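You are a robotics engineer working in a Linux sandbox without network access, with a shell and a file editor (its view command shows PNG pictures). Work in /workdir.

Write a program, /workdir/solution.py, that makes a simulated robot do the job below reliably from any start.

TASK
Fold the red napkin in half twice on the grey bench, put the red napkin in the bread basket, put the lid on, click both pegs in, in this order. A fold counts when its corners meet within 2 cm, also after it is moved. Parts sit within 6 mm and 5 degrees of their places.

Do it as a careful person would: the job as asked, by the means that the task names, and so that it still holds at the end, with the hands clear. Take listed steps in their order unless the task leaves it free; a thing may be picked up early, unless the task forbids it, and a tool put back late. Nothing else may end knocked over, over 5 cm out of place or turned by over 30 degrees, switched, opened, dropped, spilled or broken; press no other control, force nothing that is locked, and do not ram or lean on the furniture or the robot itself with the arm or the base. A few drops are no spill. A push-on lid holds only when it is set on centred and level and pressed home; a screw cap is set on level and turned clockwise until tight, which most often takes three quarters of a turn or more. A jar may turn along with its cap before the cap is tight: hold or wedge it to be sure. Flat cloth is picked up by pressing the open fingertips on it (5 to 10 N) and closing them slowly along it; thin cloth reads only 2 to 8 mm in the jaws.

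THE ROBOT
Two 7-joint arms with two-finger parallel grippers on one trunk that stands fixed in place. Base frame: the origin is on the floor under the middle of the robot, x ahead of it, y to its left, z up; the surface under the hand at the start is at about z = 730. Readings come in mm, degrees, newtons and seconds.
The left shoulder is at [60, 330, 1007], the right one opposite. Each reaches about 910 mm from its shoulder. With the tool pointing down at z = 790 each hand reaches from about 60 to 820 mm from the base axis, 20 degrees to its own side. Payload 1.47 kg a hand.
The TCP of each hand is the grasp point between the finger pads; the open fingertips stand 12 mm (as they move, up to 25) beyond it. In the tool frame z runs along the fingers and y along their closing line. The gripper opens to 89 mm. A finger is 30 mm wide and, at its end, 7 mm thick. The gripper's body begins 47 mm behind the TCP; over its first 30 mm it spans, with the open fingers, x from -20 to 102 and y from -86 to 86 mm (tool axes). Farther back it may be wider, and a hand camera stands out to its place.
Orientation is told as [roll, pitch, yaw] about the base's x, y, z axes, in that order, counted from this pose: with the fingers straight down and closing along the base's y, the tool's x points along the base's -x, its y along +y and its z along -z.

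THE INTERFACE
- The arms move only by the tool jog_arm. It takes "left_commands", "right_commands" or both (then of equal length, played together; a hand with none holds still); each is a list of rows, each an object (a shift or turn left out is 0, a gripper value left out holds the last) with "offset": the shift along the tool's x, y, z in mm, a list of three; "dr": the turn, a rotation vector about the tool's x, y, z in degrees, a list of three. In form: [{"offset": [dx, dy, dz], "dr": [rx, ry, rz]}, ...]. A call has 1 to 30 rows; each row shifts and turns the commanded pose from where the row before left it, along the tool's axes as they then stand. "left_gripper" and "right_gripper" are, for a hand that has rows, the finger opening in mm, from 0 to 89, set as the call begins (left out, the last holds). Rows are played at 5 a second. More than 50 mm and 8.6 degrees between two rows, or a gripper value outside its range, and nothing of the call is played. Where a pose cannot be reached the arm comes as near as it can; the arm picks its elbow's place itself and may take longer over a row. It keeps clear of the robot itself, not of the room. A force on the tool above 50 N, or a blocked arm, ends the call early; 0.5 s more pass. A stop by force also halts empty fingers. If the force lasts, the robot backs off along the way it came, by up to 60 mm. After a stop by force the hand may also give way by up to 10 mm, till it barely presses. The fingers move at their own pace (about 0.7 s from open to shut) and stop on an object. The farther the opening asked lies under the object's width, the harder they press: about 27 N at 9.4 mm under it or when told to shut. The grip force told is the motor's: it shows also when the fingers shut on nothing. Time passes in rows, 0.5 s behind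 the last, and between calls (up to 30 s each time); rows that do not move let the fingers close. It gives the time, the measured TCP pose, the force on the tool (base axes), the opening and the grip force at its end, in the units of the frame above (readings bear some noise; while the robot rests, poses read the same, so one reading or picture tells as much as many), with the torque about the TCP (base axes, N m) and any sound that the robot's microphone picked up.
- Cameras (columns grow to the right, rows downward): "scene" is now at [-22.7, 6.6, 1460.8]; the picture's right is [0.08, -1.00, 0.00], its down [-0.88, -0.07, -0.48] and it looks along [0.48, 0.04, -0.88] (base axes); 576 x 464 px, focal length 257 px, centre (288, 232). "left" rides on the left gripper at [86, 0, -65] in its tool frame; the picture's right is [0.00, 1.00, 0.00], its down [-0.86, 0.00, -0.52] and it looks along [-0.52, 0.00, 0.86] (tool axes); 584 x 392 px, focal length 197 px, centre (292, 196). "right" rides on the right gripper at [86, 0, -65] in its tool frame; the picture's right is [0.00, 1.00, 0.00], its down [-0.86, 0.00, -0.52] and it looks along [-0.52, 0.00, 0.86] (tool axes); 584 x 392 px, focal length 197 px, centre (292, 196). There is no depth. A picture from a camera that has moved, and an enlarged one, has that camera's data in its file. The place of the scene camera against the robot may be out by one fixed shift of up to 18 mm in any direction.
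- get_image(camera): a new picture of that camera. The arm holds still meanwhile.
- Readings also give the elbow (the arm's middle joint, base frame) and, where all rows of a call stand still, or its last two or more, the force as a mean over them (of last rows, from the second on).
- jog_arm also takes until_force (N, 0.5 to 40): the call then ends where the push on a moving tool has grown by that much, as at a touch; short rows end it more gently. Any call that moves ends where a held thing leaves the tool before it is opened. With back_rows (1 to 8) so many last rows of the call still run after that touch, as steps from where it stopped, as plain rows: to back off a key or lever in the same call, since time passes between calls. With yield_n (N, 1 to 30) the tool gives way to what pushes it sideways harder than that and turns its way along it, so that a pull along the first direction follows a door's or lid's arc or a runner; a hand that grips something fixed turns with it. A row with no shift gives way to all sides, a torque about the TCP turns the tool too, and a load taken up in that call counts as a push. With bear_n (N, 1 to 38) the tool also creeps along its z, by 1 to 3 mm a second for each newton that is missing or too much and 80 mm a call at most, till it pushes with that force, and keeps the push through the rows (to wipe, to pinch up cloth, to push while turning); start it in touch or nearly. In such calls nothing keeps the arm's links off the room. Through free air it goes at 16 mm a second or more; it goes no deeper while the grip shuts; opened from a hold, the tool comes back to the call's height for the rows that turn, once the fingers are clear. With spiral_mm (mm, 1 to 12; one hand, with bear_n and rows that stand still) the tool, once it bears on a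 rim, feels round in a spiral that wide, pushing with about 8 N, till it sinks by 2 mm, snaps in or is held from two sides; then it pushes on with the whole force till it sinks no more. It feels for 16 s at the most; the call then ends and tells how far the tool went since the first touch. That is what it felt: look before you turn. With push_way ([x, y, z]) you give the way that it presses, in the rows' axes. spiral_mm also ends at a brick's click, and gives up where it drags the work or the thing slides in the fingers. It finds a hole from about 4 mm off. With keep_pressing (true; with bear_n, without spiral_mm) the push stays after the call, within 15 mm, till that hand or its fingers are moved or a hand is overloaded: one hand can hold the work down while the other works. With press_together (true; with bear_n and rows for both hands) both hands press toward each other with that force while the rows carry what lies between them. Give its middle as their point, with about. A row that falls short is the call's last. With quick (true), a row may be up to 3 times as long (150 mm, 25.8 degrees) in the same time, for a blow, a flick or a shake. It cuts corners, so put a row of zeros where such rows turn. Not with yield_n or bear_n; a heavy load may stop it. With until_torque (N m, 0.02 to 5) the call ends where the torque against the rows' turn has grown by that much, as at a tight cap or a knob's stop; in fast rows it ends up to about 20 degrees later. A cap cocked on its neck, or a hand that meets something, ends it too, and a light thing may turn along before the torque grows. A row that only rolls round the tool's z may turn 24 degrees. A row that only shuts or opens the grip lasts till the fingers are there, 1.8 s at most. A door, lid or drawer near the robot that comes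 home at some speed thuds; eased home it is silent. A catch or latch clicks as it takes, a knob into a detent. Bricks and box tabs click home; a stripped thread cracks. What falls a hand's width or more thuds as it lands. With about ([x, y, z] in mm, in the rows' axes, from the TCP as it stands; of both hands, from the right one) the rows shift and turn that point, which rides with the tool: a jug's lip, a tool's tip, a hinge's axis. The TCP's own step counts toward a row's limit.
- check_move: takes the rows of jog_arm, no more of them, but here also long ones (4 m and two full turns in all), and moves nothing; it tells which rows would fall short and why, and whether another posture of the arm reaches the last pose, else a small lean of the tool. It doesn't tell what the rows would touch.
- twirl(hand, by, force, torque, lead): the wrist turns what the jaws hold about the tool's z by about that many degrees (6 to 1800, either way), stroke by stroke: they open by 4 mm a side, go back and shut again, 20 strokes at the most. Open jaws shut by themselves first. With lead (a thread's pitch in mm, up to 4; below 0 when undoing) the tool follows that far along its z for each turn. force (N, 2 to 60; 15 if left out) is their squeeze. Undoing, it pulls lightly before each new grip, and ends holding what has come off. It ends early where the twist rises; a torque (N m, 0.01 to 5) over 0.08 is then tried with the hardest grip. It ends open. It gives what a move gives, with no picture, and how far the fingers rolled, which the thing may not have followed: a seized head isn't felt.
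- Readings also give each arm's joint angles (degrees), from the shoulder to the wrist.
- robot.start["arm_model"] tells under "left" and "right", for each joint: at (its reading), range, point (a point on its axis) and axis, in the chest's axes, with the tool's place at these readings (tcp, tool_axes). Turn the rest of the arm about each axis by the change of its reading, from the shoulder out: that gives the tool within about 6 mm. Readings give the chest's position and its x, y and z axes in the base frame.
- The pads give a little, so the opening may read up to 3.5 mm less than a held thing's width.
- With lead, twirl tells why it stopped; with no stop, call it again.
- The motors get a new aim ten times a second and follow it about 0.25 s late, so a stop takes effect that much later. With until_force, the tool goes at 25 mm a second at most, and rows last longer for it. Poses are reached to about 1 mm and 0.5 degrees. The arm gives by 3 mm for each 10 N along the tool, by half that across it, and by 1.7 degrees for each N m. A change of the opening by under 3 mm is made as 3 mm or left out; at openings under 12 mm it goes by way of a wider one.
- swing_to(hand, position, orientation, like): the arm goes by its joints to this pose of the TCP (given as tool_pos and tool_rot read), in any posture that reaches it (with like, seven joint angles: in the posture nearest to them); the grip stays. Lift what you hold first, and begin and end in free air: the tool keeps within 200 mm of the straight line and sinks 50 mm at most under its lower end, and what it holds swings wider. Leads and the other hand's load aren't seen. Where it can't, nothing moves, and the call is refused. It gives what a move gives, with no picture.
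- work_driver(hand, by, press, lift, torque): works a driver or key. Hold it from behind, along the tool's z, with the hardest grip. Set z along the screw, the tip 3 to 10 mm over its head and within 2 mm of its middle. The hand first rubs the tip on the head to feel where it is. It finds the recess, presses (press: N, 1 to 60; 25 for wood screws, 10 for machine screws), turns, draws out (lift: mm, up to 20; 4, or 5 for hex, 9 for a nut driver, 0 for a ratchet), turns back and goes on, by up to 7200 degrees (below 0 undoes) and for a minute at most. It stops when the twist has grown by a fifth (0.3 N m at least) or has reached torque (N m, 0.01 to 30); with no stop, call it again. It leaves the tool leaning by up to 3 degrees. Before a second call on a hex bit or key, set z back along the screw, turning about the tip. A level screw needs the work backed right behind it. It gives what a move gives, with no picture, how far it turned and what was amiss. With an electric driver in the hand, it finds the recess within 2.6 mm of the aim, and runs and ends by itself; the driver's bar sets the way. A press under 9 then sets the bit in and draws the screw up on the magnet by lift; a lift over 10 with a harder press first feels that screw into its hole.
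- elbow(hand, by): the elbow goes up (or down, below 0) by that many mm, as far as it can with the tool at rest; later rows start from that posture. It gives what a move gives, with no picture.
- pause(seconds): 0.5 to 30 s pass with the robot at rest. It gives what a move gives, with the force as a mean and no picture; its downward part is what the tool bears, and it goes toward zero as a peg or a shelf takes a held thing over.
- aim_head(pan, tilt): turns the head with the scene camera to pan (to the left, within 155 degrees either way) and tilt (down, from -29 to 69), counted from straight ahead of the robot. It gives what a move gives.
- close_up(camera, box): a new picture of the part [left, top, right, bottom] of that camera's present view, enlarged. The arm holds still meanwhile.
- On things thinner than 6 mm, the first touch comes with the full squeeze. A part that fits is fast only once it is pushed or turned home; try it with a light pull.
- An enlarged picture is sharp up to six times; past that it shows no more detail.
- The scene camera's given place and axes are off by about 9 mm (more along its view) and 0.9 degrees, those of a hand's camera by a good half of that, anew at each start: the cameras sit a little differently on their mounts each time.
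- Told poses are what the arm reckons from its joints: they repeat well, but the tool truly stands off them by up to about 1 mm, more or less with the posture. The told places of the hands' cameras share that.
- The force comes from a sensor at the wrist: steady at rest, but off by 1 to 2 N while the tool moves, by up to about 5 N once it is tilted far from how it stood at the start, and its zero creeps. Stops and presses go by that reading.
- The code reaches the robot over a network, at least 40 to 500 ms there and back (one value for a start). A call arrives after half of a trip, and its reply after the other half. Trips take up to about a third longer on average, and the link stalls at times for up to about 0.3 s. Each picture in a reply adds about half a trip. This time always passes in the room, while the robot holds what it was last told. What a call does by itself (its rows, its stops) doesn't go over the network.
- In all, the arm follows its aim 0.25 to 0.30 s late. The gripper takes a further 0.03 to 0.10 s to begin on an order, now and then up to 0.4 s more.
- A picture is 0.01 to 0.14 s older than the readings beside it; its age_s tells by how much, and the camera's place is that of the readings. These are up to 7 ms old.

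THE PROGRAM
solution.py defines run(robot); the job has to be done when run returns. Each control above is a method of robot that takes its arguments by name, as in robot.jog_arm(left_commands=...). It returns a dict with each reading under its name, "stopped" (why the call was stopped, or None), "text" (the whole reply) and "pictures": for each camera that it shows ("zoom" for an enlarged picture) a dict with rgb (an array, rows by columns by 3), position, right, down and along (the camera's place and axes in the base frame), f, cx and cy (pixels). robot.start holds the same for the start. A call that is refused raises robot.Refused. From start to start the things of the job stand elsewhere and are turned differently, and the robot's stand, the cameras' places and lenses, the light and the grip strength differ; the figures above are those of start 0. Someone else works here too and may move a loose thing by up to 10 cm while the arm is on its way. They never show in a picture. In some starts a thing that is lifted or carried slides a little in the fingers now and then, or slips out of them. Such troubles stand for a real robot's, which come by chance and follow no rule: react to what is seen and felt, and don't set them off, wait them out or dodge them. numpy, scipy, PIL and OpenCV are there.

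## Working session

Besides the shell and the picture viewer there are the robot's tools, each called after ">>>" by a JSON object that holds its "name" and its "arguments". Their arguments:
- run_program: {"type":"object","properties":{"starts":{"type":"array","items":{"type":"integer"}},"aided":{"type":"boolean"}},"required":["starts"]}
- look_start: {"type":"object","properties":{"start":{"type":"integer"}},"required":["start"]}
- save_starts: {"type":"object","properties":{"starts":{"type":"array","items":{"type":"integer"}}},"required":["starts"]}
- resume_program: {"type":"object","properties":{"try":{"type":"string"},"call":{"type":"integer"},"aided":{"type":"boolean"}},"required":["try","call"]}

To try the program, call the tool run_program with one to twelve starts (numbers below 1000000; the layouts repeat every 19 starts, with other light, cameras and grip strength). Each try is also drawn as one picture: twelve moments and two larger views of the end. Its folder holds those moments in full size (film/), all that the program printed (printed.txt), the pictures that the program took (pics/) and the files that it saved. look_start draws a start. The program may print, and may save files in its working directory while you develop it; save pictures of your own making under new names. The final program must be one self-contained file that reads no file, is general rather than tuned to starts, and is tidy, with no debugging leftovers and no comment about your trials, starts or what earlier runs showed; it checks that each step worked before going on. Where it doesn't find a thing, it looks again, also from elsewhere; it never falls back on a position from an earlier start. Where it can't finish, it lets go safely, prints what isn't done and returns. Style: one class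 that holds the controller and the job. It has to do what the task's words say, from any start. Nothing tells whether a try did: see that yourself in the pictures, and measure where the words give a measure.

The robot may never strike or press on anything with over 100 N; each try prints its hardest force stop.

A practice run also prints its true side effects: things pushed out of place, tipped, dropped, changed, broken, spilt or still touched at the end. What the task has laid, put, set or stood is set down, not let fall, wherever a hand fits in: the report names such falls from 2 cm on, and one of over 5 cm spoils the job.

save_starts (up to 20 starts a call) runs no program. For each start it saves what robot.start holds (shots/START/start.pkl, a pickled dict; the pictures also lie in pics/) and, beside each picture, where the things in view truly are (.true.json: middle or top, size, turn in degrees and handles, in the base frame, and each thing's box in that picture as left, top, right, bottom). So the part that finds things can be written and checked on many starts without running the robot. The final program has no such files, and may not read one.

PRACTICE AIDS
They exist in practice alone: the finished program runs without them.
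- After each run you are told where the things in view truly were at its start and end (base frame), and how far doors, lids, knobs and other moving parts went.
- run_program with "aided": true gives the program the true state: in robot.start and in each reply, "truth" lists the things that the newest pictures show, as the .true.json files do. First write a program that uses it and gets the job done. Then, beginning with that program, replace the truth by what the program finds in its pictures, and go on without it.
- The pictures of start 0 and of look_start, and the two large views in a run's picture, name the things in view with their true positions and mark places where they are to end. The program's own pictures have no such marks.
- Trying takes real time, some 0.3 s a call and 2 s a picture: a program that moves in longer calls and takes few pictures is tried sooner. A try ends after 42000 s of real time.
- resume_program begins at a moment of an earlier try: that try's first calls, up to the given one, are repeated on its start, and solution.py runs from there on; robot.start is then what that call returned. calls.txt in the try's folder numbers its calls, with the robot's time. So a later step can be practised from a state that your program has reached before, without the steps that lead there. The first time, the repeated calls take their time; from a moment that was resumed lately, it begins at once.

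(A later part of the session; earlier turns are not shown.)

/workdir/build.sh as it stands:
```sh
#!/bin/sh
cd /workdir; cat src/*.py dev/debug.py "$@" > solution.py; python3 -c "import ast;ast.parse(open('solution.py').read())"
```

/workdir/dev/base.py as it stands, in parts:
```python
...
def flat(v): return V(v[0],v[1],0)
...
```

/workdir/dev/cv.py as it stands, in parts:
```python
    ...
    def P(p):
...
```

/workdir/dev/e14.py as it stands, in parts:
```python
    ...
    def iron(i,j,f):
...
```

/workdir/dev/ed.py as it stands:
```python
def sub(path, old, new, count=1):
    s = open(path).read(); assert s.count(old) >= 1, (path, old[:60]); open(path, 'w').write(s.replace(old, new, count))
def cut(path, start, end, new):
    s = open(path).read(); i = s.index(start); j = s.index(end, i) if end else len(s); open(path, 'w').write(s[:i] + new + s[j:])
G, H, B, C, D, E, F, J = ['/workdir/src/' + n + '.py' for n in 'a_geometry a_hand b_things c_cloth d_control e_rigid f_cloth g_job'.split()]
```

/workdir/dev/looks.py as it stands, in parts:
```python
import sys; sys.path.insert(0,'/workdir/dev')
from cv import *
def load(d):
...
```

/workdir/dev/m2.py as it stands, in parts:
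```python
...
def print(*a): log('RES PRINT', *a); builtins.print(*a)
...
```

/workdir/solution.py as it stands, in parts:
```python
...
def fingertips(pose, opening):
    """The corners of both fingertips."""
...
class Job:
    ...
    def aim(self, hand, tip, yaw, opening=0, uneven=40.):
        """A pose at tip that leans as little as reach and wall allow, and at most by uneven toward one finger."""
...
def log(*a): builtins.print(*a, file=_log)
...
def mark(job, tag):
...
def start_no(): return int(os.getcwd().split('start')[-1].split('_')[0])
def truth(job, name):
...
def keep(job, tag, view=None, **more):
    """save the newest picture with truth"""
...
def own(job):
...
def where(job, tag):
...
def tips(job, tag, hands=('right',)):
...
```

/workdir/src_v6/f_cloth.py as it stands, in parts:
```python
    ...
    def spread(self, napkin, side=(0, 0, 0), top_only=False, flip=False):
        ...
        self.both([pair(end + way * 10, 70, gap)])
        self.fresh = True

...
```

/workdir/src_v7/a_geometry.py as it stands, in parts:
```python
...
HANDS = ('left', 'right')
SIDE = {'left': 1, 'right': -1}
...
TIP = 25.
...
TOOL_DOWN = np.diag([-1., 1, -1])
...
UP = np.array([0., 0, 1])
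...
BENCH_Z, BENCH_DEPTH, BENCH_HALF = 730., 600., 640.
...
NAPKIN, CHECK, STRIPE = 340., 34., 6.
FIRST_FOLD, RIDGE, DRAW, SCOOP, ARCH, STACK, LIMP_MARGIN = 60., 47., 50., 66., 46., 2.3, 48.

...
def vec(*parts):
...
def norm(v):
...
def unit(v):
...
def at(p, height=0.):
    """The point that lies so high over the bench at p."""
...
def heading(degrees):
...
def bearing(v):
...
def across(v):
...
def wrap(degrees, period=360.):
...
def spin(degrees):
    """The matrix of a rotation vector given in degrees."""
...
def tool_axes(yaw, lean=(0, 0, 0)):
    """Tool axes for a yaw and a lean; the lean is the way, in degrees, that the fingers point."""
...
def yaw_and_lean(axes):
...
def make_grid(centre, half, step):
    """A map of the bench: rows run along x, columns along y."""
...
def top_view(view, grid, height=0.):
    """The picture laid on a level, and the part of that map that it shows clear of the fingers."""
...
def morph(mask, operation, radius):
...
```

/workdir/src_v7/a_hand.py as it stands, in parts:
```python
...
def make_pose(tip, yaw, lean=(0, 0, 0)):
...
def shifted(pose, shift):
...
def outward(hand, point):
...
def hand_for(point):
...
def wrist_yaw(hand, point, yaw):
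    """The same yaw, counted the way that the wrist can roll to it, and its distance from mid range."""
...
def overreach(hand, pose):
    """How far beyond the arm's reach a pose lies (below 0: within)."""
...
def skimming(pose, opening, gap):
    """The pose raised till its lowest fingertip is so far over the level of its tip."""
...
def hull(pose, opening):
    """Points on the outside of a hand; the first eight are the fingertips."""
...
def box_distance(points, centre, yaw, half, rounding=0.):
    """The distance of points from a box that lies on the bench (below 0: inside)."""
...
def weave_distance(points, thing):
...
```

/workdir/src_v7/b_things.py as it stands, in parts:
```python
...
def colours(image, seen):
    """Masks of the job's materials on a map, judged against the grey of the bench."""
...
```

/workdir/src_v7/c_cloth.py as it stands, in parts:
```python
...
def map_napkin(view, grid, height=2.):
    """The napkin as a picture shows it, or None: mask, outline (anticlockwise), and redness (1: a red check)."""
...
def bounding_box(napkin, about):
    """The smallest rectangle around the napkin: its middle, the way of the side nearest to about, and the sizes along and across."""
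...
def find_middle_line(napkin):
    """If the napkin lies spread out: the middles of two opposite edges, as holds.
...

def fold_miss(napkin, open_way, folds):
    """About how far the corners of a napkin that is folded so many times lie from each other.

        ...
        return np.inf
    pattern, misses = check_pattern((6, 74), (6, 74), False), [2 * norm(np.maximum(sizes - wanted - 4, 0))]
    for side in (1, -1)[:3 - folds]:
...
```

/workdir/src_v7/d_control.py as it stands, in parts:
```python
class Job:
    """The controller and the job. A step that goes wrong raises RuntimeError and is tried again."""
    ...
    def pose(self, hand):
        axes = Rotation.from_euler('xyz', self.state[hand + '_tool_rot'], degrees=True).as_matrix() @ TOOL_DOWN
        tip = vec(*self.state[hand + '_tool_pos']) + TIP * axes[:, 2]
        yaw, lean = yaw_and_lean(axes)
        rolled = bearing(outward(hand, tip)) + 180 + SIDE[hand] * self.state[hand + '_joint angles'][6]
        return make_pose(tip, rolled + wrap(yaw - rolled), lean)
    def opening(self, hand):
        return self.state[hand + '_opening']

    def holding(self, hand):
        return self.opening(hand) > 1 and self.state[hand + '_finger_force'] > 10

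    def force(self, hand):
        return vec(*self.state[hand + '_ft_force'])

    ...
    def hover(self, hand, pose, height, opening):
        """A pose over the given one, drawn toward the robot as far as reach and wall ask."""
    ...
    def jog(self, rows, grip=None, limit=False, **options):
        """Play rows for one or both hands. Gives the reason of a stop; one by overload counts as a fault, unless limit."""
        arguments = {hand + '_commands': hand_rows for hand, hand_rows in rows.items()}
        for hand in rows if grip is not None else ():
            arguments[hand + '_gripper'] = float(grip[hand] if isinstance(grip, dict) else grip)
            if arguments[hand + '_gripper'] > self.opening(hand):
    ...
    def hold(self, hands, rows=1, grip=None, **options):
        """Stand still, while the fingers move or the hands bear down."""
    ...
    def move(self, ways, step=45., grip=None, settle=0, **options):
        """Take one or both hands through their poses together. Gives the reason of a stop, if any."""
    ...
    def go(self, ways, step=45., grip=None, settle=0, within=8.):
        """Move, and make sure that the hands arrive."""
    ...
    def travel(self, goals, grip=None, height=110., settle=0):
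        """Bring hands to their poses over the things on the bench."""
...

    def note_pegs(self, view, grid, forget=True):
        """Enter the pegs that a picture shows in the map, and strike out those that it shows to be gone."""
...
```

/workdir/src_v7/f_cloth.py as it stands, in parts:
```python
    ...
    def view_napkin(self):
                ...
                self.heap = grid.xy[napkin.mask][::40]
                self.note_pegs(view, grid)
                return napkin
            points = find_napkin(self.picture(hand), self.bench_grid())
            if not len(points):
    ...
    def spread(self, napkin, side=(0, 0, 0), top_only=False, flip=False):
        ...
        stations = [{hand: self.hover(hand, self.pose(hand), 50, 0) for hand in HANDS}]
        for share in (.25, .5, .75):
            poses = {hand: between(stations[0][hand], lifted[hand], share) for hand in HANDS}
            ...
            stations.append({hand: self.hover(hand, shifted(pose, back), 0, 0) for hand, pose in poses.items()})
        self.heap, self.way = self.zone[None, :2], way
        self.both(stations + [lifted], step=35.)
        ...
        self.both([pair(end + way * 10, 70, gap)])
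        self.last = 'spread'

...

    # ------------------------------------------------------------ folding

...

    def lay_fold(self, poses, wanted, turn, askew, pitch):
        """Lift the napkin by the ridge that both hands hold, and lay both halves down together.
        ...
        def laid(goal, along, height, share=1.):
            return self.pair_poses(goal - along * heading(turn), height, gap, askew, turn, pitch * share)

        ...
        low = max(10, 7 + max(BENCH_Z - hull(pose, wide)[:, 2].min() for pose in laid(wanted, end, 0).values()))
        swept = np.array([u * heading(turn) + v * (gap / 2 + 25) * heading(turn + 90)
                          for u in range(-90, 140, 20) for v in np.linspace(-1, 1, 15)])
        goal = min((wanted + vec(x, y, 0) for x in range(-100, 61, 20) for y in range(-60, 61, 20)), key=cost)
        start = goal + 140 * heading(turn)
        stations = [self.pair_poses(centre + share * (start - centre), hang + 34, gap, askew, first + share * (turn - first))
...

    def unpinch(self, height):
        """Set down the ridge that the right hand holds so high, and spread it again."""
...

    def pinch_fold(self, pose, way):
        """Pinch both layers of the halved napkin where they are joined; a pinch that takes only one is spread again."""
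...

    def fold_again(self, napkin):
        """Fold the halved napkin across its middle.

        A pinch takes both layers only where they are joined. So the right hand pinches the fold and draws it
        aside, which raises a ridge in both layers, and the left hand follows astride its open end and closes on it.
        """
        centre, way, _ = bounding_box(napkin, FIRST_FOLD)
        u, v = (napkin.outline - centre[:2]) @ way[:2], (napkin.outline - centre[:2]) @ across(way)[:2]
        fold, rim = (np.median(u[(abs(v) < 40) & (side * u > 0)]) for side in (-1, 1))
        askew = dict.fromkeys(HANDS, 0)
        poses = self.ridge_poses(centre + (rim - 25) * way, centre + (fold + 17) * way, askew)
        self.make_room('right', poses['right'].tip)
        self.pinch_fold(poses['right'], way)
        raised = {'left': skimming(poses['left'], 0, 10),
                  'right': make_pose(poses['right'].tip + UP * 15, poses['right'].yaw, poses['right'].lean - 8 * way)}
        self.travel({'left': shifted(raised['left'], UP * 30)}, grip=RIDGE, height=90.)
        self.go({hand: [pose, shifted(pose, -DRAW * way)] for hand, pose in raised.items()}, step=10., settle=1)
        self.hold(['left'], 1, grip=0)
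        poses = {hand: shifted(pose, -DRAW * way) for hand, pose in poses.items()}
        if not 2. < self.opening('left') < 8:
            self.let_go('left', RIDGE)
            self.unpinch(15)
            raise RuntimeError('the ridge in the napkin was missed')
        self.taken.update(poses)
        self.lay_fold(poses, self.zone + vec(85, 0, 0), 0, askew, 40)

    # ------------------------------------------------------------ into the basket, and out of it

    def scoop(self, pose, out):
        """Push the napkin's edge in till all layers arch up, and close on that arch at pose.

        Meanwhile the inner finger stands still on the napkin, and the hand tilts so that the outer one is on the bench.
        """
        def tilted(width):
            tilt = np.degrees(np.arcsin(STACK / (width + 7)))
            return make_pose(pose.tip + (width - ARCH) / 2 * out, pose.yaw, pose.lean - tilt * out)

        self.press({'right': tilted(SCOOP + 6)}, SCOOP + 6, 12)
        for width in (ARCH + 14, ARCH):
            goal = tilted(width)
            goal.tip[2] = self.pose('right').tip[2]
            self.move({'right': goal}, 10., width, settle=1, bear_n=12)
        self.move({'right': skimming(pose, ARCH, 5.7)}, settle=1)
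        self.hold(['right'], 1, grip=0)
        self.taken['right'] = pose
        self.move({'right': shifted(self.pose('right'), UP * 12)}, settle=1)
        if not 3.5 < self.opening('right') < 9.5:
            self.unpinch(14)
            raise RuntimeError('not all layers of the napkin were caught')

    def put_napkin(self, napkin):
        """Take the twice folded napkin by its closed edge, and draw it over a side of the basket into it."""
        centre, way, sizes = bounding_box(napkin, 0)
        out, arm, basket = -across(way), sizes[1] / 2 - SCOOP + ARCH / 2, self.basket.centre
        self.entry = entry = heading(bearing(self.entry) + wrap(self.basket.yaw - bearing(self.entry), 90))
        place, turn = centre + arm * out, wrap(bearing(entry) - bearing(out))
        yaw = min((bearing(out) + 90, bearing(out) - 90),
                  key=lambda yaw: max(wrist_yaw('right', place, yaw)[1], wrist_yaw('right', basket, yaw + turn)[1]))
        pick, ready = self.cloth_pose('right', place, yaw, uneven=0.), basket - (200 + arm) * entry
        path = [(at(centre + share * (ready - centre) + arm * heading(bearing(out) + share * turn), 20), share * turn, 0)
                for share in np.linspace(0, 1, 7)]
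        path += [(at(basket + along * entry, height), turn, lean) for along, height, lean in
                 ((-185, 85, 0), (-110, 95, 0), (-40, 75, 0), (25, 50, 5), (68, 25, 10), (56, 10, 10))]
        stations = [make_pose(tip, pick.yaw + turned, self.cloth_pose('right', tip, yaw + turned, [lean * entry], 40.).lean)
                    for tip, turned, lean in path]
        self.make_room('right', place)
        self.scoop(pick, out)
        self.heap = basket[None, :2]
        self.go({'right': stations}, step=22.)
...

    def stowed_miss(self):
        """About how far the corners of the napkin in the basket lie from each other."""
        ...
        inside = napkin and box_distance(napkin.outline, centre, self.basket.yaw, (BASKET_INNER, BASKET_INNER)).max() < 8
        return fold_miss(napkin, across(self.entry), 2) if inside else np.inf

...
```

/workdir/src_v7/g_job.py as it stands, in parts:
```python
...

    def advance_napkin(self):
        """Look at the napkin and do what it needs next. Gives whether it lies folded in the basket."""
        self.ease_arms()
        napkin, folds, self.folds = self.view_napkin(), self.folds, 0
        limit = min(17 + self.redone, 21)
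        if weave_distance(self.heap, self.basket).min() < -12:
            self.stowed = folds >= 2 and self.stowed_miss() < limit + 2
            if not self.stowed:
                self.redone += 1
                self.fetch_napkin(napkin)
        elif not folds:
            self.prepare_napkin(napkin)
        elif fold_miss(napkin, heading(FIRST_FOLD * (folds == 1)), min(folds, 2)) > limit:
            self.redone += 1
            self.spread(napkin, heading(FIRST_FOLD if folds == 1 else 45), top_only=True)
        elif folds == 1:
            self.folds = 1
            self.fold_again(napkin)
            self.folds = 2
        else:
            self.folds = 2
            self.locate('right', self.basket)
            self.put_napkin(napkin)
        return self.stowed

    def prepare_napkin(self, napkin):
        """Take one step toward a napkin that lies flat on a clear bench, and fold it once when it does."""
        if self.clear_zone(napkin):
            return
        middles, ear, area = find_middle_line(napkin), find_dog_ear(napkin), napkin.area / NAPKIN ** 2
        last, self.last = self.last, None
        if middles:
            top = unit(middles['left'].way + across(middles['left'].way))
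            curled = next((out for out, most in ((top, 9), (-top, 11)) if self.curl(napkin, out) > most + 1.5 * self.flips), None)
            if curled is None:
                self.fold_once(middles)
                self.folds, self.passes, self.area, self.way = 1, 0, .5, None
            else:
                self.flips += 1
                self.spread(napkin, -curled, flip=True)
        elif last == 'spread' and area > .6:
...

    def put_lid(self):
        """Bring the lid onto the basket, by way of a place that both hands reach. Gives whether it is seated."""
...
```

```bash
cd /workdir; cp src_v6/c_cloth.py src/c_cloth.py; cp src_v6/f_cloth.py src/f_cloth.py; python - <<'E'
import sys; sys.path.insert(0,'/workdir/dev')
from ed import *
v7=open('/workdir/src_v7/f_cloth.py').read()
part=lambda a,b: v7[v7.index(a):v7.index(b,v7.index(a))]
cut(F,"        for share in (.25, .5, .75):","        self.heap, self.way = self.zone[None",part("        for share in (.25, .5, .75):","        self.heap, self.way = self.zone[None"))
sub(F,"self.fresh = True","self.last = 'spread'")
sub(G,"FIRST_FOLD, RIDGE, DRAW, SCOOP, ARCH, STACK, LIMP_MARGIN = 60., 47., 50., 66., 46., 2.3, 48.","FIRST_FOLD, RIDGE, DRAW, RIDGE_GAP, SCOOP, STACK = 60., 47., 50., 128., 33., 2.3")
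cut(F,"    def pinch_fold(","    # ------------------------------------------------------------ into the basket",part("    def unpinch(","    def fold_again(")+'''    def fold_again(self, napkin):
        """Fold the halved napkin across its middle.

        A pinch takes both layers only where they are joined. So the right hand pinches the fold and draws
        it aside, which raises a ridge in both layers, and the left hand closes on that ridge farther along.
        """
        centre, way, _ = bounding_box(napkin, FIRST_FOLD)
        fold, askew = edge_middle(napkin, centre, -way) + 17 * way, dict.fromkeys(HANDS, 0)
        poses = self.ridge_poses(fold + RIDGE_GAP * way, fold, askew)
        self.make_room('right', fold)
        self.pinch_fold(poses['right'], way)
        eased = make_pose(poses['right'].tip + UP * 15, poses['right'].yaw, poses['right'].lean - 8 * way)
        self.go({'right': [eased, shifted(eased, -DRAW * way)]}, step=10.)
        poses = {hand: shifted(pose, -DRAW * way) for hand, pose in poses.items()}
        self.travel({'left': skimming(poses['left'], 0, 40)}, grip=RIDGE, height=90.)
        for height in (10, 6):
            self.go({'left': skimming(poses['left'], 0, height)}, step=12., grip=RIDGE, settle=2)
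            self.hold(['left'], 1, grip=0)
            if 2.5 < self.opening('left') < 8:
                self.taken.update(poses)
                return self.lay_fold(poses, self.zone + vec(85, 0, 0), 0, askew, 40, 170 - 17 - RIDGE_GAP - 25)
        self.let_go('left', RIDGE)
        self.unpinch(15)
        raise RuntimeError('the ridge in the napkin was missed')

''')
sub(F,"def lay_fold(self, poses, wanted, turn, askew, pitch):","def lay_fold(self, poses, wanted, turn, askew, pitch, overhang=0.):")
sub(F,"return self.pair_poses(goal - along * heading(turn), height, gap, askew, turn, pitch * share)","return self.pair_poses(goal - along * heading(turn) - overhang / 2 * heading(turn + 90), height, gap, askew, turn, pitch * share)")
sub(F,"v * (gap / 2 + 25) * heading","v * ((gap + overhang) / 2 + 25) * heading")
sub(F,"start = goal + 140 * heading(turn)","start = goal + 140 * heading(turn) - overhang / 2 * heading(turn + 90)")
cut(F,"    def scoop(","    def stowed_miss",'''    def scoop(self, pose, out):
        """Push the napkin's edge up against the inner finger, which stands still at pose.

        The hand tilts as it closes, so that the outer finger stays on the bench. A poor hold is spread again.
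        """
        def posed(width):
            tilt = np.degrees(np.arcsin(STACK / (max(width, 24) + 7)))
            return make_pose(pose.tip + max(width, 6) / 2 * out, pose.yaw, pose.lean - tilt * out)

        def slide(width, step):
            goal = posed(width)
            goal.tip[2] = self.pose('right').tip[2]
            self.move({'right': goal}, step, width, settle=1, bear_n=12)

        self.press({'right': posed(SCOOP + 6)}, SCOOP + 6, 12)
        for width in np.arange(26, SCOOP, 12)[::-1]:
            slide(width, 10.)
        slide(0, 3.)
        self.move({'right': shifted(self.pose('right'), UP * 12)}, settle=1)
        if not 2.6 < self.opening('right') < 10:
            self.move({'right': shifted(self.pose('right'), -UP * 12)}, step=4., until_force=6)
            slide(SCOOP + 6, 5.)
            raise RuntimeError('not all layers of the napkin were caught')
        self.taken['right'] = posed(0)

    def put_napkin(self, napkin):
        """Take the twice folded napkin by its last fold, which holds all layers, and draw it over a side of the basket into it."""
        centre, way, _ = bounding_box(napkin, 0)
        out, basket = -way, self.basket.centre
        self.entry = entry = heading(bearing(self.entry) + wrap(self.basket.yaw - bearing(self.entry), 90))
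        place, turn = edge_middle(napkin, centre, out) - SCOOP * out, wrap(bearing(entry) - bearing(out))
        arm = norm(place - centre)
        yaw = min((bearing(out) + 90, bearing(out) - 90),
                  key=lambda yaw: max(wrist_yaw('right', place, yaw)[1], wrist_yaw('right', basket, yaw + turn)[1]))
        pick, ready = self.cloth_pose('right', place, yaw, uneven=0.), basket - (200 + arm) * entry

        def stations(path):
            return [make_pose(tip, pick.yaw + turned, self.cloth_pose('right', tip, yaw + turned, [lean * entry], 40.).lean)
                    for tip, turned, lean in path]

        def middle(share):
            return centre + 90 * share * (1 - share) * out + share ** 2 * (ready - centre)

        self.make_room('right', place)
        self.scoop(pick, out)
        self.go({'right': stations((at(middle(share) + arm * heading(bearing(out) + share * turn), 22), share * turn, 0)
                                   for share in np.linspace(0, 1, 9))}, step=22.)
        self.heap = basket[None, :2]
        path = (-185, 85, 0), (-110, 95, 0), (-40, 75, 0), (30, 50, 5), (110 - SCOOP, 25, 10), (95 - SCOOP, 10, 10)
        self.go({'right': stations((at(basket + along * entry, height), turn, lean) for along, height, lean in path)}, step=22.)
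        self.let_go('right', 40, 90.)

''')
sub(F,"fold_miss(napkin, across(self.entry), 2)","fold_miss(napkin, -self.entry, 2)")
sub(F,"    # ------------------------------------------------------------ folding",'''    def iron(self, corner, out):
        """Stroke a curled corner outward with the closed fingers, and press it flat."""
        hand = hand_for(corner)
        yaw = min((bearing(out) + 90, bearing(out) - 90), key=lambda yaw: wrist_yaw(hand, corner, yaw)[1])
        pose = lambda along, gap: skimming(self.cloth_pose(hand, corner + along * out, yaw), 0, gap + 2 * self.folds)
        self.make_room(hand, corner)
        self.travel({hand: pose(-50, 25)}, grip=0, height=90.)
        self.go({hand: pose(-50, 4)}, step=12.)
        for along in (-24, -9):
            self.go({hand: pose(along, 4)}, step=6., settle=1)
            self.move({hand: pose(along, -6)}, step=4., until_force=8)
            self.hold([hand], 5, bear_n=18)
            self.move({hand: pose(along, 4)}, settle=1)
        self.go({hand: self.hover(hand, self.pose(hand), 50, 0)}, within=25.)

    def flatten(self, napkin, outs):
        """Iron those corners that are curled, of the ones that point along outs. Gives whether there were any."""
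        curled = [out for out in outs if self.curl(napkin, out) > 6 + self.folds]
        for out in curled:
            self.iron(box_corner(napkin, out), out)
            self.last = 'iron'
        return bool(curled)

    # ------------------------------------------------------------ folding''')
sub(C,"def fold_miss(",'''def box_corner(napkin, out):
    """The corner of the rectangle around the napkin that points along out."""
    centre, way, sizes = bounding_box(napkin, bearing(out) - 45)
    return centre + (sizes[0] / 2 - 3) * way + (sizes[1] / 2 - 3) * across(way)


def edge_middle(napkin, centre, out):
    """Where the way out from centre crosses the napkin's outline."""
    u, v = ((napkin.outline - centre[:2]) @ way[:2] for way in (out, across(out)))
    return centre + np.median(u[(abs(v) < 30) & (u > 0)]) * out


def fold_miss(''')
sub(C,"np.maximum(sizes - wanted - 4, 0)","np.maximum(sizes - wanted - (5, 11 - 3 * folds), 0)")
cut(J,"    def advance_napkin","    def put_lid",'''    def advance_napkin(self):
        """Look at the napkin and do what it needs next. Gives whether it lies folded in the basket."""
        self.ease_arms()
        napkin, last, self.last = self.view_napkin(), self.last, None
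        limit, open_way = min(18 + self.redone, 21), heading(FIRST_FOLD * (self.folds == 1))
        if weave_distance(self.heap, self.basket).min() < -12:
            self.stowed = self.folds == 2 and self.stowed_miss() < limit + 1
            if not self.stowed:
                self.redone, self.folds = self.redone + 1, 0
                self.fetch_napkin(napkin)
        elif not self.folds:
            self.prepare_napkin(napkin, last)
        elif fold_miss(napkin, open_way, self.folds) > limit:
            side, self.redone, self.folds = heading(FIRST_FOLD if self.folds == 1 else 45), self.redone + 1, 0
            self.spread(napkin, side, top_only=True)
        elif last != 'iron' and self.flatten(napkin, [heading(bearing(bounding_box(napkin, bearing(open_way))[1]) + 90 * self.folds - 135)]):
            pass
        elif self.folds == 1:
            self.fold_again(napkin)
            self.folds = 2
        else:
            self.locate('right', self.basket)
            self.put_napkin(napkin)
        return self.stowed

    def prepare_napkin(self, napkin, last):
        """Take one step toward a napkin that lies flat on a clear bench, and fold it once when it does."""
        if self.clear_zone(napkin):
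            return
        middles, area = find_middle_line(napkin), napkin.area / NAPKIN ** 2
        if middles:
            top = unit(middles['left'].way + across(middles['left'].way))
            if last != 'iron' and self.flatten(napkin, (top, -top)):
                return
            curled = next((out for out, most in ((top, 11), (-top, 14)) if last == 'iron' and self.curl(napkin, out) > most + 2 * self.flips), None)
            if curled is None:
                self.fold_once(middles)
                self.folds, self.passes, self.area, self.way = 1, 0, .5, None
            else:
                self.flips += 1
                self.spread(napkin, curled, flip=True)
        elif last == 'spread' and area > .6:
            self.smooth(napkin, -self.way)
        else:
            before, self.area = self.area, area
            self.spread(napkin, top_only=area < min(.7, before + .06))

''')
sub(F,"                self.note_pegs(view, grid)\n                return napkin","                self.note_pegs(view, grid)\n                self.check_weaves(view, napkin)\n                return napkin")
sub(D,"    def note_pegs(",'''    def check_weaves(self, view, napkin):
        """Make sure that a picture of the napkin shows the lid and the basket only where the map has them."""
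        grid = napkin.grid
        straw = colours(*top_view(view, grid, 30.)).straw & ~morph(napkin.mask, cv2.MORPH_DILATE, 15 / grid.step)
        straw = morph(ndimage.gaussian_filter(straw.astype(float), 5 / grid.step) > .3, cv2.MORPH_OPEN, 12 / grid.step)
        if self.rack:
            straw &= box_distance(grid.xy, self.rack.centre, self.rack.yaw, (46, 17)) > 20
        stray = np.minimum(*(weave_distance(grid.xy[straw], thing) for thing in (self.lid, self.basket))) > 22
        if stray.sum() * grid.step ** 2 > 300:
            raise RuntimeError('the lid or the basket has been moved')

    def note_pegs(''')
E
grep -n "fresh\|def curl" -A0 src/*.py; sed -n '/def curl/,/def iron/p' src/f_cloth.py; sed -n '/def let_go/,/^$/p' src/e_rigid.py
cat > dev/t10.py <<'E'
import sys; sys.path.insert(0,'/workdir/dev')
from looks import *
import re
exec(''.join(open(f).read() for f in sorted(glob.glob('/workdir/src/[d-g]_*.py'))))
for run in sys.argv[1:]:
  for d in sorted(glob.glob(f'runs/{run}_*')):
    S={int(re.findall(r'(\d+)\.pkl',f)[0]):f for f in glob.glob(d+'/state_[fhq]*.pkl')}; out=[]
    for e in load(d):
        if e['call'] in S and e['truth'] and e['tag'][0] in 'pf':
            job=Job.__new__(Job); vars(job).update(pickle.load(open(S[e['call']],'rb')))
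            nap=map_napkin(e['view'],make_grid(at(e['truth']['centre']),(290,250),1.2))
            try: job.check_weaves(e['view'],nap); out.append('.')
            except RuntimeError: out.append(' %s@%d '%(e['tag'],e['call']))
    print(d[5:],''.join(out))
E
python dev/t10.py 112 116
```

```text
src/f_cloth.py:223:    def curl(self, napkin, out):
    def curl(self, napkin, out):
        """How high the spread napkin's corner that points along out stands, judged by a second, slanting look."""
        tip = farthest(napkin, out)
        over = tip - 210 * out
        hand = hand_for(over)
        yaw = min((bearing(out) + 90, bearing(out) - 90), key=lambda yaw: wrist_yaw(hand, over, yaw)[1])
        self.make_room(hand, over + vec(0, -SIDE[hand] * 100, 0))
        self.travel({hand: self.viewpoint(hand, over, 190, yaw, 20.)}, settle=2)
        view = self.picture(hand, tip, 80)
        slanted = map_napkin(view, make_grid(tip - 25 * out, 90, 1.2))
        if slanted is None:
            raise RuntimeError("the napkin's corner is not seen")
        slopes = [(tip - place) @ out / (place[2] - BENCH_Z) for place in (view.place, napkin.seen_from)]
        return 2 + (farthest(slanted, out) - tip) @ out / (slopes[0] - slopes[1])

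    def iron(self, corner, out):
    def let_go(self, hand, opening, rise=60.):
        """Open a little and rise."""
        self.hold([hand], 1, grip=opening)
        pose = self.pose(hand)
        self.go({hand: [shifted(pose, -25 * pose.axes[:, 2]), self.hover(hand, pose, rise, opening)]}, step=25.)

112_start39 .
112_start40 ...
112_start41 .......
112_start42 
112_start43 ....
112_start44 ...
112_start45 ....
112_start47 .......
112_start48 ...
112_start49 ....
112_start50 ...
112_start51 .......
116_start54 ........
116_start55 ........
116_start56 ..........
116_start58 ....
116_start59 ...
116_start60 .....
116_start61  p3s@107  f1@127  f2@148 ...
116_start62 ......
116_start63 .......
116_start64 .....
116_start65 .....
116_start66 .....
```

```bash
cd /workdir; cat > dev/mock.py <<'E'
import sys; sys.path.insert(0,'/workdir/dev')
from looks import *
import re
exec(''.join(open(f).read() for f in sorted(glob.glob('/workdir/src/[d-g]_*.py'))))
class Mock:
    class Refused(Exception): pass
    def __init__(s):
        s.P={h:vec(400,SIDE[h]*440,1035) for h in HANDS}; s.R={h:tool_axes(180+SIDE[h]*90) for h in HANDS}; s.o={h:50. for h in HANDS}; s.yaw={h:180+SIDE[h]*90. for h in HANDS}
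        s.worst=-999; s.low=999; s.roll=0; s.rows=0; s.start=s.read(); s.trace=[]
    def read(s,f=0):
        o=dict(stopped=None,text='')
        for h in HANDS:
            tip=s.P[h]+TIP*s.R[h][:,2]; mid=bearing(outward(h,tip))+180
            o.update({h+'_tool_pos':s.P[h].tolist(),h+'_tool_rot':Rotation.from_matrix(s.R[h]@TOOL_DOWN).as_euler('xyz',degrees=True).tolist(),h+'_opening':s.o[h],h+'_finger_force':27.*(s.o[h]<6),h+'_ft_force':[0,0,f],h+'_joint angles':[0,0,0,100,0,50,SIDE[h]*(s.yaw[h]-mid)]})
        return o
    def jog_arm(s,**k):
        for h in HANDS:
            if h+'_gripper' in k: s.o[h]=max(k[h+'_gripper'],3.6)
            for r in k.get(h+'_commands',[]):
                assert norm(r['offset'])<=50 and norm(r.get('dr',[0]))<=8.6,r
                s.P[h]=s.P[h]+s.R[h]@r['offset']; s.R[h]=s.R[h]@spin(r.get('dr',[0,0,0]))
                y,l=yaw_and_lean(s.R[h]); s.yaw[h]+=wrap(y-s.yaw[h]); p=make_pose(s.P[h]+TIP*s.R[h][:,2],s.yaw[h],l); s.rows+=1; s.trace.append((h,p))
                s.worst=max(s.worst,overreach(h,p)); s.roll=max(s.roll,abs(s.yaw[h]-bearing(outward(h,p.tip))-180))
        return s.read(k.get('bear_n',0))
def cases(tag,runs):
    for run in runs:
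      for d in sorted(glob.glob(f'runs/{run}_*')):
        S={int(re.findall(r'(\d+)\.pkl',f)[0]):f for f in glob.glob(d+'/state_[fhq]*.pkl')}
        for e in load(d):
            if e['call'] in S and e['truth'] and e['tag'].startswith(tag):
                job=Job(Mock()); vars(job).update(pickle.load(open(S[e['call']],'rb'))); job.taken={}
                yield d[5:],job,map_napkin(e['view'],make_grid(at(e['truth']['centre']),(290,250),1.2)); break
def report(name,job,f):
    try: f(); r='ok'
    except RuntimeError as e: r=str(e)
    m=job.robot; room=min(job.clearance(q[q[:,2]<BENCH_Z+54],[job.basket]).min() for q in (hull(p,40) for h,p in m.trace) if (q[:,2]<BENCH_Z+54).any())
    print(name,r,'rows',m.rows,'over %d roll %d lean %d room %d'%(m.worst,m.roll,max(norm(p.lean) for h,p in m.trace),room))
E
cat > dev/t11.py <<'E'
import sys; sys.path.insert(0,'/workdir/dev')
import mock; from mock import *
for n,job,nap in cases('quarter',('112','116')): report('put '+n,job,lambda:job.put_napkin(nap))
for gap in (128.,85.):
    mock.RIDGE_GAP=gap
    for n,job,nap in cases('half',('112','116')): report('fold %d '%gap+n,job,lambda:job.fold_again(nap))
for n,job,nap in cases('p',('112','116')):
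    m=find_middle_line(nap)
    if not m: continue
    top = unit(m['left'].way + across(m['left'].way))
    report('iron '+n,job,lambda:[job.iron(box_corner(nap,o),o) for o in (top,-top)])
E
python dev/t11.py
```

```text
put 112_start41 ok rows 73 over -167 roll 122 lean 10 room 197
put 112_start43 ok rows 80 over -86 roll 119 lean 10 room 195
put 112_start44 ok rows 71 over -124 roll 129 lean 10 room 216
put 112_start45 ok rows 92 over -123 roll 240 lean 10 room 267
put 112_start47 ok rows 74 over -63 roll 141 lean 10 room 175
put 112_start49 ok rows 71 over -113 roll 119 lean 10 room 196
put 112_start50 ok rows 80 over -118 roll 126 lean 10 room 169
put 112_start51 ok rows 72 over -136 roll 128 lean 10 room 165
put 116_start54 ok rows 71 over -127 roll 121 lean 10 room 144
put 116_start55 ok rows 72 over -164 roll 125 lean 10 room 210
put 116_start56 ok rows 71 over -139 roll 120 lean 9 room 195
put 116_start60 ok rows 73 over -168 roll 122 lean 10 room 193
put 116_start61 ok rows 73 over -88 roll 126 lean 10 room 163
put 116_start62 ok rows 79 over -84 roll 119 lean 10 room 195
put 116_start63 ok rows 70 over -121 roll 130 lean 10 room 213
put 116_start65 ok rows 73 over -25 roll 122 lean 10 room -5
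fold 128 112_start40 ok rows 136 over -21 roll 151 lean 42 room 104
fold 128 112_start41 ok rows 140 over -83 roll 156 lean 42 room 121
fold 128 112_start43 ok rows 135 over -18 roll 151 lean 42 room 130
fold 128 112_start44 ok rows 136 over -80 roll 164 lean 42 room 111
fold 128 112_start45 ok rows 138 over -23 roll 161 lean 42 room 170
fold 128 112_start47 ok rows 138 over -48 roll 166 lean 42 room 119
fold 128 112_start48 ok rows 142 over -24 roll 155 lean 42 room 151
fold 128 112_start49 ok rows 134 over -17 roll 152 lean 42 room 128
fold 128 112_start50 ok rows 138 over -24 roll 159 lean 42 room 104
fold 128 112_start51 ok rows 134 over -86 roll 163 lean 42 room 102
fold 128 116_start54 ok rows 135 over -22 roll 152 lean 42 room 112
fold 128 116_start55 ok rows 141 over -90 roll 158 lean 42 room 152
fold 128 116_start56 ok rows 136 over -20 roll 151 lean 42 room 119
fold 128 116_start58 ok rows 139 over -25 roll 153 lean 42 room 135
fold 128 116_start60 ok rows 140 over -84 roll 157 lean 42 room 120
fold 128 116_start61 ok rows 136 over -18 roll 163 lean 42 room 97
fold 128 116_start62 ok rows 135 over -18 roll 150 lean 42 room 130
fold 128 116_start63 ok rows 140 over -83 roll 164 lean 42 room 110
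fold 128 116_start64 ok rows 137 over -24 roll 161 lean 42 room 167
fold 128 116_start65 ok rows 132 over 9 roll 139 lean 42 room 104
fold 128 116_start66 ok rows 137 over -45 roll 167 lean 42 room 116
fold 85 112_start40 ok rows 136 over -28 roll 151 lean 44 room 87
fold 85 112_start41 ok rows 140 over -82 roll 156 lean 44 room 104
fold 85 112_start43 ok rows 134 over -24 roll 151 lean 44 room 130
fold 85 112_start44 ok rows 134 over -49 roll 164 lean 44 room 97
fold 85 112_start45 ok rows 136 over -34 roll 161 lean 44 room 155
fold 85 112_start47 ok rows 140 over -49 roll 166 lean 44 room 94
fold 85 112_start48 ok rows 142 over -33 roll 155 lean 44 room 135
fold 85 112_start49 ok rows 134 over -27 roll 152 lean 44 room 112
fold 85 112_start50 ok rows 136 over -35 roll 159 lean 44 room 124
fold 85 112_start51 ok rows 135 over -88 roll 163 lean 44 room 90
fold 85 116_start54 ok rows 135 over -30 roll 152 lean 44 room 106
fold 85 116_start55 ok rows 140 over -90 roll 158 lean 44 room 149
fold 85 116_start56 ok rows 135 over -28 roll 151 lean 44 room 103
fold 85 116_start58 ok rows 138 over -34 roll 153 lean 44 room 129
fold 85 116_start60 ok rows 140 over -83 roll 157 lean 44 room 103
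fold 85 116_start61 ok rows 135 over -29 roll 163 lean 44 room 115
fold 85 116_start62 ok rows 135 over -24 roll 150 lean 44 room 130
fold 85 116_start63 ok rows 137 over -52 roll 164 lean 44 room 96
fold 85 116_start64 ok rows 135 over -35 roll 161 lean 44 room 152
fold 85 116_start65 ok rows 131 over 8 roll 139 lean 44 room 88
fold 85 116_start66 ok rows 138 over -46 roll 167 lean 44 room 89
iron 112_start39 ok rows 100 over -126 roll 81 lean 9 room 85
iron 112_start40 ok rows 120 over -109 roll 82 lean 3 room 88
iron 112_start41 ok rows 121 over -110 roll 80 lean 11 room 36
iron 112_start43 ok rows 120 over 0 roll 74 lean 1 room 22
iron 112_start44 ok rows 140 over -138 roll 88 lean 0 room 35
iron 112_start45 ok rows 120 over -159 roll 89 lean 1 room 96
iron 112_start47 ok rows 102 over -143 roll 72 lean 0 room 40
iron 112_start48 ok rows 100 over -50 roll 74 lean 0 room 81
iron 112_start49 ok rows 99 over -76 roll 77 lean 0 room -3
iron 112_start51 ok rows 99 over -111 roll 72 lean 20 room 0
iron 116_start54 ok rows 99 over -27 roll 75 lean 0 room 39
iron 116_start55 ok rows 122 over -79 roll 79 lean 16 room 48
iron 116_start56 ok rows 99 over -114 roll 77 lean 14 room 20
iron 116_start58 ok rows 100 over -57 roll 75 lean 0 room 39
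iron 116_start59 ok rows 120 over -18 roll 75 lean 0 room 20
iron 116_start60 ok rows 99 over -157 roll 80 lean 11 room 23
iron 116_start61 ok rows 101 over -40 roll 82 lean 0 room 28
iron 116_start62 ok rows 119 over 0 roll 73 lean 1 room 23
iron 116_start63 ok rows 98 over -62 roll 72 lean 5 room 27
iron 116_start64 ok rows 100 over -156 roll 89 lean 1 room 107
iron 116_start65 ok rows 121 over 0 roll 72 lean 28 room 12
iron 116_start66 ok rows 96 over -21 roll 79 lean 9 room 38
```

```bash
cd /workdir; python - <<'E'
import sys; sys.path.insert(0,'/workdir/dev')
from ed import *
sub(F,'''        yaw = min((bearing(out) + 90, bearing(out) - 90),
                  key=lambda yaw: max(wrist_yaw('right', place, yaw)[1], wrist_yaw('right', basket, yaw + turn)[1]))
''','''        yaw = wrist_yaw('right', place, bearing(out) + 90)[0]
        yaw += 180 * round((bearing(outward('right', place)) + 180 - turn / 2 - yaw) / 180)
''')
cut(F,"        yaw = min((bearing(out) + 90, bearing(out) - 90), key=lambda yaw: wrist_yaw(hand, corner, yaw)[1])\n        pose = lambda along, gap","        self.make_room(hand, corner)",'''        lean = self.aim(hand, corner, 180 + SIDE[hand] * 90).lean
        closing = bearing(lean if norm(lean) > 2 else out)
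        yaw = min((closing + 90, closing - 90), key=lambda yaw: wrist_yaw(hand, corner, yaw)[1])
        base = make_pose(corner, wrist_yaw(hand, corner, yaw)[0], self.aim(hand, corner, yaw).lean)
        lowest = min(fingertips(base, 0) - corner, key=lambda point: point[2]) @ unit(lean) * unit(lean) * (norm(lean) > 2)
        pose = lambda along, gap: skimming(shifted(base, along * out - lowest), 0, gap + 2 * self.folds)
''')
E
cat > dev/m3.py <<'E'
T0 = time.time()
def print(*a): log('RES PRINT', *a); builtins.print(*a)
class Enough(Exception): pass
JOB = None
def true_err(folds):
    t = truth(JOB, 'red napkin')
    if not t: return -1
    D = spatial.distance.squareform(spatial.distance.pdist(np.array(t[0]['own_corners'])))
    return np.sort(D, 1)[:, 1].max() if folds == 1 else D.max()
_fold_miss = fold_miss
def fold_miss(napkin, way, folds):
    m = _fold_miss(napkin, way, folds); kind = 'stowed' if getattr(JOB, '_in', 0) else ('half', 'quarter')[folds - 1]
    keep(JOB, kind, basket=JOB.basket, way=way); mark(JOB, kind + str(JOB.robot.n))
    log('RES ===', kind, 'true', int(true_err(folds)), 'seen', round(min(m, 99))); return m
_stowed = Job.stowed_miss
def _sm(job):
    job._in = 1
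    try: return _stowed(job)
    finally: job._in = 0
Job.stowed_miss = _sm
_curl = Job.curl
def _cu(job, nap, out):
    t = truth(job, 'red napkin'); mark(job, 'flat%d' % job.robot.n); h = _curl(job, nap, out); keep(job, 'curl', out=out)
    if t:
        Q = np.array(t[0]['own_corners']); k = int(np.argmax(Q @ out)); log('RES === curl', 'c%d' % k, 'true', int(Q[k, 2] - 730), 'seen', round(h))
    return h
Job.curl = _cu
_view_napkin = Job.view_napkin
def _vn(job):
    if time.time() - T0 > LIMIT * 60 and job.folds == 0: raise Enough()
    nap = _view_napkin(job); keep(job, 'p%d' % job.passes + {'spread': '', 'iron': 'i', None: 's'}[job.last] if not job.folds else 'f%d' % job.folds); return nap
Job.view_napkin = _vn
_spread = Job.spread
def _sp(job, nap, *a, **k):
    if k.get('top_only') or k.get('flip'): log('RES', 'TOP' if k.get('top_only') else 'FLIP')
    return _spread(job, nap, *a, **k)
Job.spread = _sp
_hanging = Job.hanging
def _hg(job):
    where(job, 'hanging'); _hanging(job)
Job.hanging = _hg
_hold = Job.hold
def _hd(job, hands, rows=1, grip=None, **k):
    import sys
    ridge = sys._getframe(1).f_code.co_name == 'fold_again'
    if ridge: tips(job, 'open', ['left'])
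    r = _hold(job, hands, rows, grip, **k)
    if ridge: tips(job, 'ridge', ['left']); log('RES === ridge', job.opening('right'), job.opening('left'))
    return r
Job.hold = _hd
_move = Job.move
def _mv(job, *a, **k):
    import sys
    name = sys._getframe(1).f_code.co_name; r = _move(job, *a, **k)
    if name == 'scoop' and k == {'settle': 1}:
        tips(job, 'scoop'); log('RES === scoop', job.opening('right'), 'err', int(spatial.distance.pdist(own(job)).max()))
    return r
Job.move = _mv
_go = Job.go
def _pl(job, *a, **k):
    import sys
    name = sys._getframe(1).f_code.co_name; r = _go(job, *a, **k)
    if name == 'put_napkin':
        Q = own(job); log('RES === moved', int(spatial.distance.pdist(Q).max()) if Q is not None else -1)
        rgb = job.robot.last['pictures']['scene']['rgb']; cv2.imwrite('moved_%d.png' % job.robot.n, np.asarray(rgb)[:, :, ::-1])
    return r
Job.go = _pl
_iron = Job.iron
def _pt(job, corner, out):
    def state():
        Q = own(job); d = Q - corner; k = np.flatnonzero(np.linalg.norm(d, axis=1) < 70)
        return ' '.join('c%d(%d,%d)' % (i, d[i] @ out, d[i][2]) for i in k)
    a = state(); _iron(job, corner, out); log('RES === IRON', a, '>', state())
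Job.iron = _pt
_flatten = Job.flatten
def _fl(job, nap, outs):
    if not job.folds: return _flatten(job, nap, outs)
    Q = np.array(truth(job, 'red napkin')[0]['own_corners']); c = box_corner(nap, outs[0])
    if max([q[2] for q in Q if norm(q - c) < 70] + [0]) > 737:
        job.iron(c, outs[0]); job.last = 'iron'; return True
Job.flatten = _fl
_work = Job.work
def _wk(job, *a):
    ok = _work(job, *a); mark(job, 'part%d' % job.robot.n); log('RES part', ok, 'min', round((time.time() - T0) / 60))
    if ONLY_NAPKIN: raise Enough()
    return ok
Job.work = _wk
LIMIT, ONLY_NAPKIN = 30, True
def main(job):
    global JOB, RIDGE_GAP, SCOOP
    n = start_no(); RIDGE_GAP = (128., 85.)[n % 2]; SCOOP = (33., 44.)[n // 2 % 2]; log('RES gap', RIDGE_GAP, 'scoop', SCOOP)
    JOB = job; job.run()
E
python dev/t11.py | grep -v fold; ./build.sh dev/m3.py; python -c "
import ast;ast.parse(open('/workdir/solution.py').read())"
```

```text
put 112_start41 ok rows 86 over -167 roll 159 lean 9 room 197
put 112_start43 ok rows 80 over -86 roll 119 lean 10 room 195
put 112_start44 ok rows 81 over -124 roll 144 lean 10 room 216
put 112_start45 ok rows 80 over -123 roll 126 lean 9 room 267
put 112_start47 ok rows 83 over -63 roll 162 lean 9 room 175
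put 112_start49 ok rows 71 over -113 roll 119 lean 10 room 196
put 112_start50 ok rows 80 over -118 roll 126 lean 10 room 169
put 112_start51 ok rows 72 over -136 roll 128 lean 10 room 165
put 116_start54 ok rows 71 over -127 roll 121 lean 10 room 144
put 116_start55 ok rows 72 over -164 roll 125 lean 10 room 210
put 116_start56 ok rows 71 over -139 roll 120 lean 9 room 195
put 116_start60 ok rows 86 over -168 roll 160 lean 9 room 193
put 116_start61 ok rows 73 over -88 roll 126 lean 10 room 163
put 116_start62 ok rows 79 over -84 roll 119 lean 10 room 195
put 116_start63 ok rows 82 over -121 roll 143 lean 10 room 213
put 116_start65 ok rows 73 over -25 roll 122 lean 10 room -5
iron 112_start39 ok rows 100 over -126 roll 91 lean 7 room 86
iron 112_start40 ok rows 120 over -109 roll 91 lean 4 room 86
iron 112_start41 ok rows 140 over -110 roll 89 lean 10 room 36
iron 112_start43 ok rows 136 over 1 roll 89 lean 3 room 13
iron 112_start44 ok rows 140 over -138 roll 88 lean 0 room 35
iron 112_start45 ok rows 120 over -159 roll 90 lean 5 room 96
iron 112_start47 ok rows 102 over -143 roll 72 lean 0 room 40
iron 112_start48 ok rows 100 over -50 roll 74 lean 0 room 81
iron 112_start49 ok rows 99 over -76 roll 77 lean 0 room -3
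iron 112_start51 ok rows 99 over -111 roll 93 lean 12 room 83
iron 116_start54 ok rows 99 over -27 roll 75 lean 0 room 39
iron 116_start55 ok rows 132 over -72 roll 79 lean 5 room 48
iron 116_start56 ok rows 118 over -114 roll 89 lean 10 room 20
iron 116_start58 ok rows 100 over -57 roll 75 lean 0 room 39
iron 116_start59 ok rows 120 over -18 roll 75 lean 0 room 20
iron 116_start60 ok rows 118 over -157 roll 89 lean 15 room 23
iron 116_start61 ok rows 101 over -40 roll 82 lean 0 room 28
iron 116_start62 ok rows 135 over 0 roll 89 lean 3 room 12
iron 116_start63 ok rows 98 over -91 roll 93 lean 7 room 40
iron 116_start64 ok rows 119 over -156 roll 89 lean 5 room 107
iron 116_start65 ok rows 135 over 1 roll 89 lean 25 room 4
iron 116_start66 ok rows 104 over -21 roll 88 lean 9 room 58
```

```bash
cd /workdir; python - <<'E'
import sys; sys.path.insert(0,'/workdir/dev')
from ed import *
sub(F,'''        yaw = wrist_yaw('right', place, bearing(out) + 90)[0]
        yaw += 180 * round((bearing(outward('right', place)) + 180 - turn / 2 - yaw) / 180)
''','''        easiest = 180 + (bearing(outward('right', place)) + bearing(outward('right', basket)) - turn) / 2
        yaw = easiest + wrap(bearing(out) + 90 - easiest, 180)
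''')
E
python dev/t11.py | grep put | awk '{printf "%s ", $9}'; ./build.sh dev/m3.py
```

```text
122 119 129 126 141 119 126 128 121 125 120 122 126 119 130 122 
```

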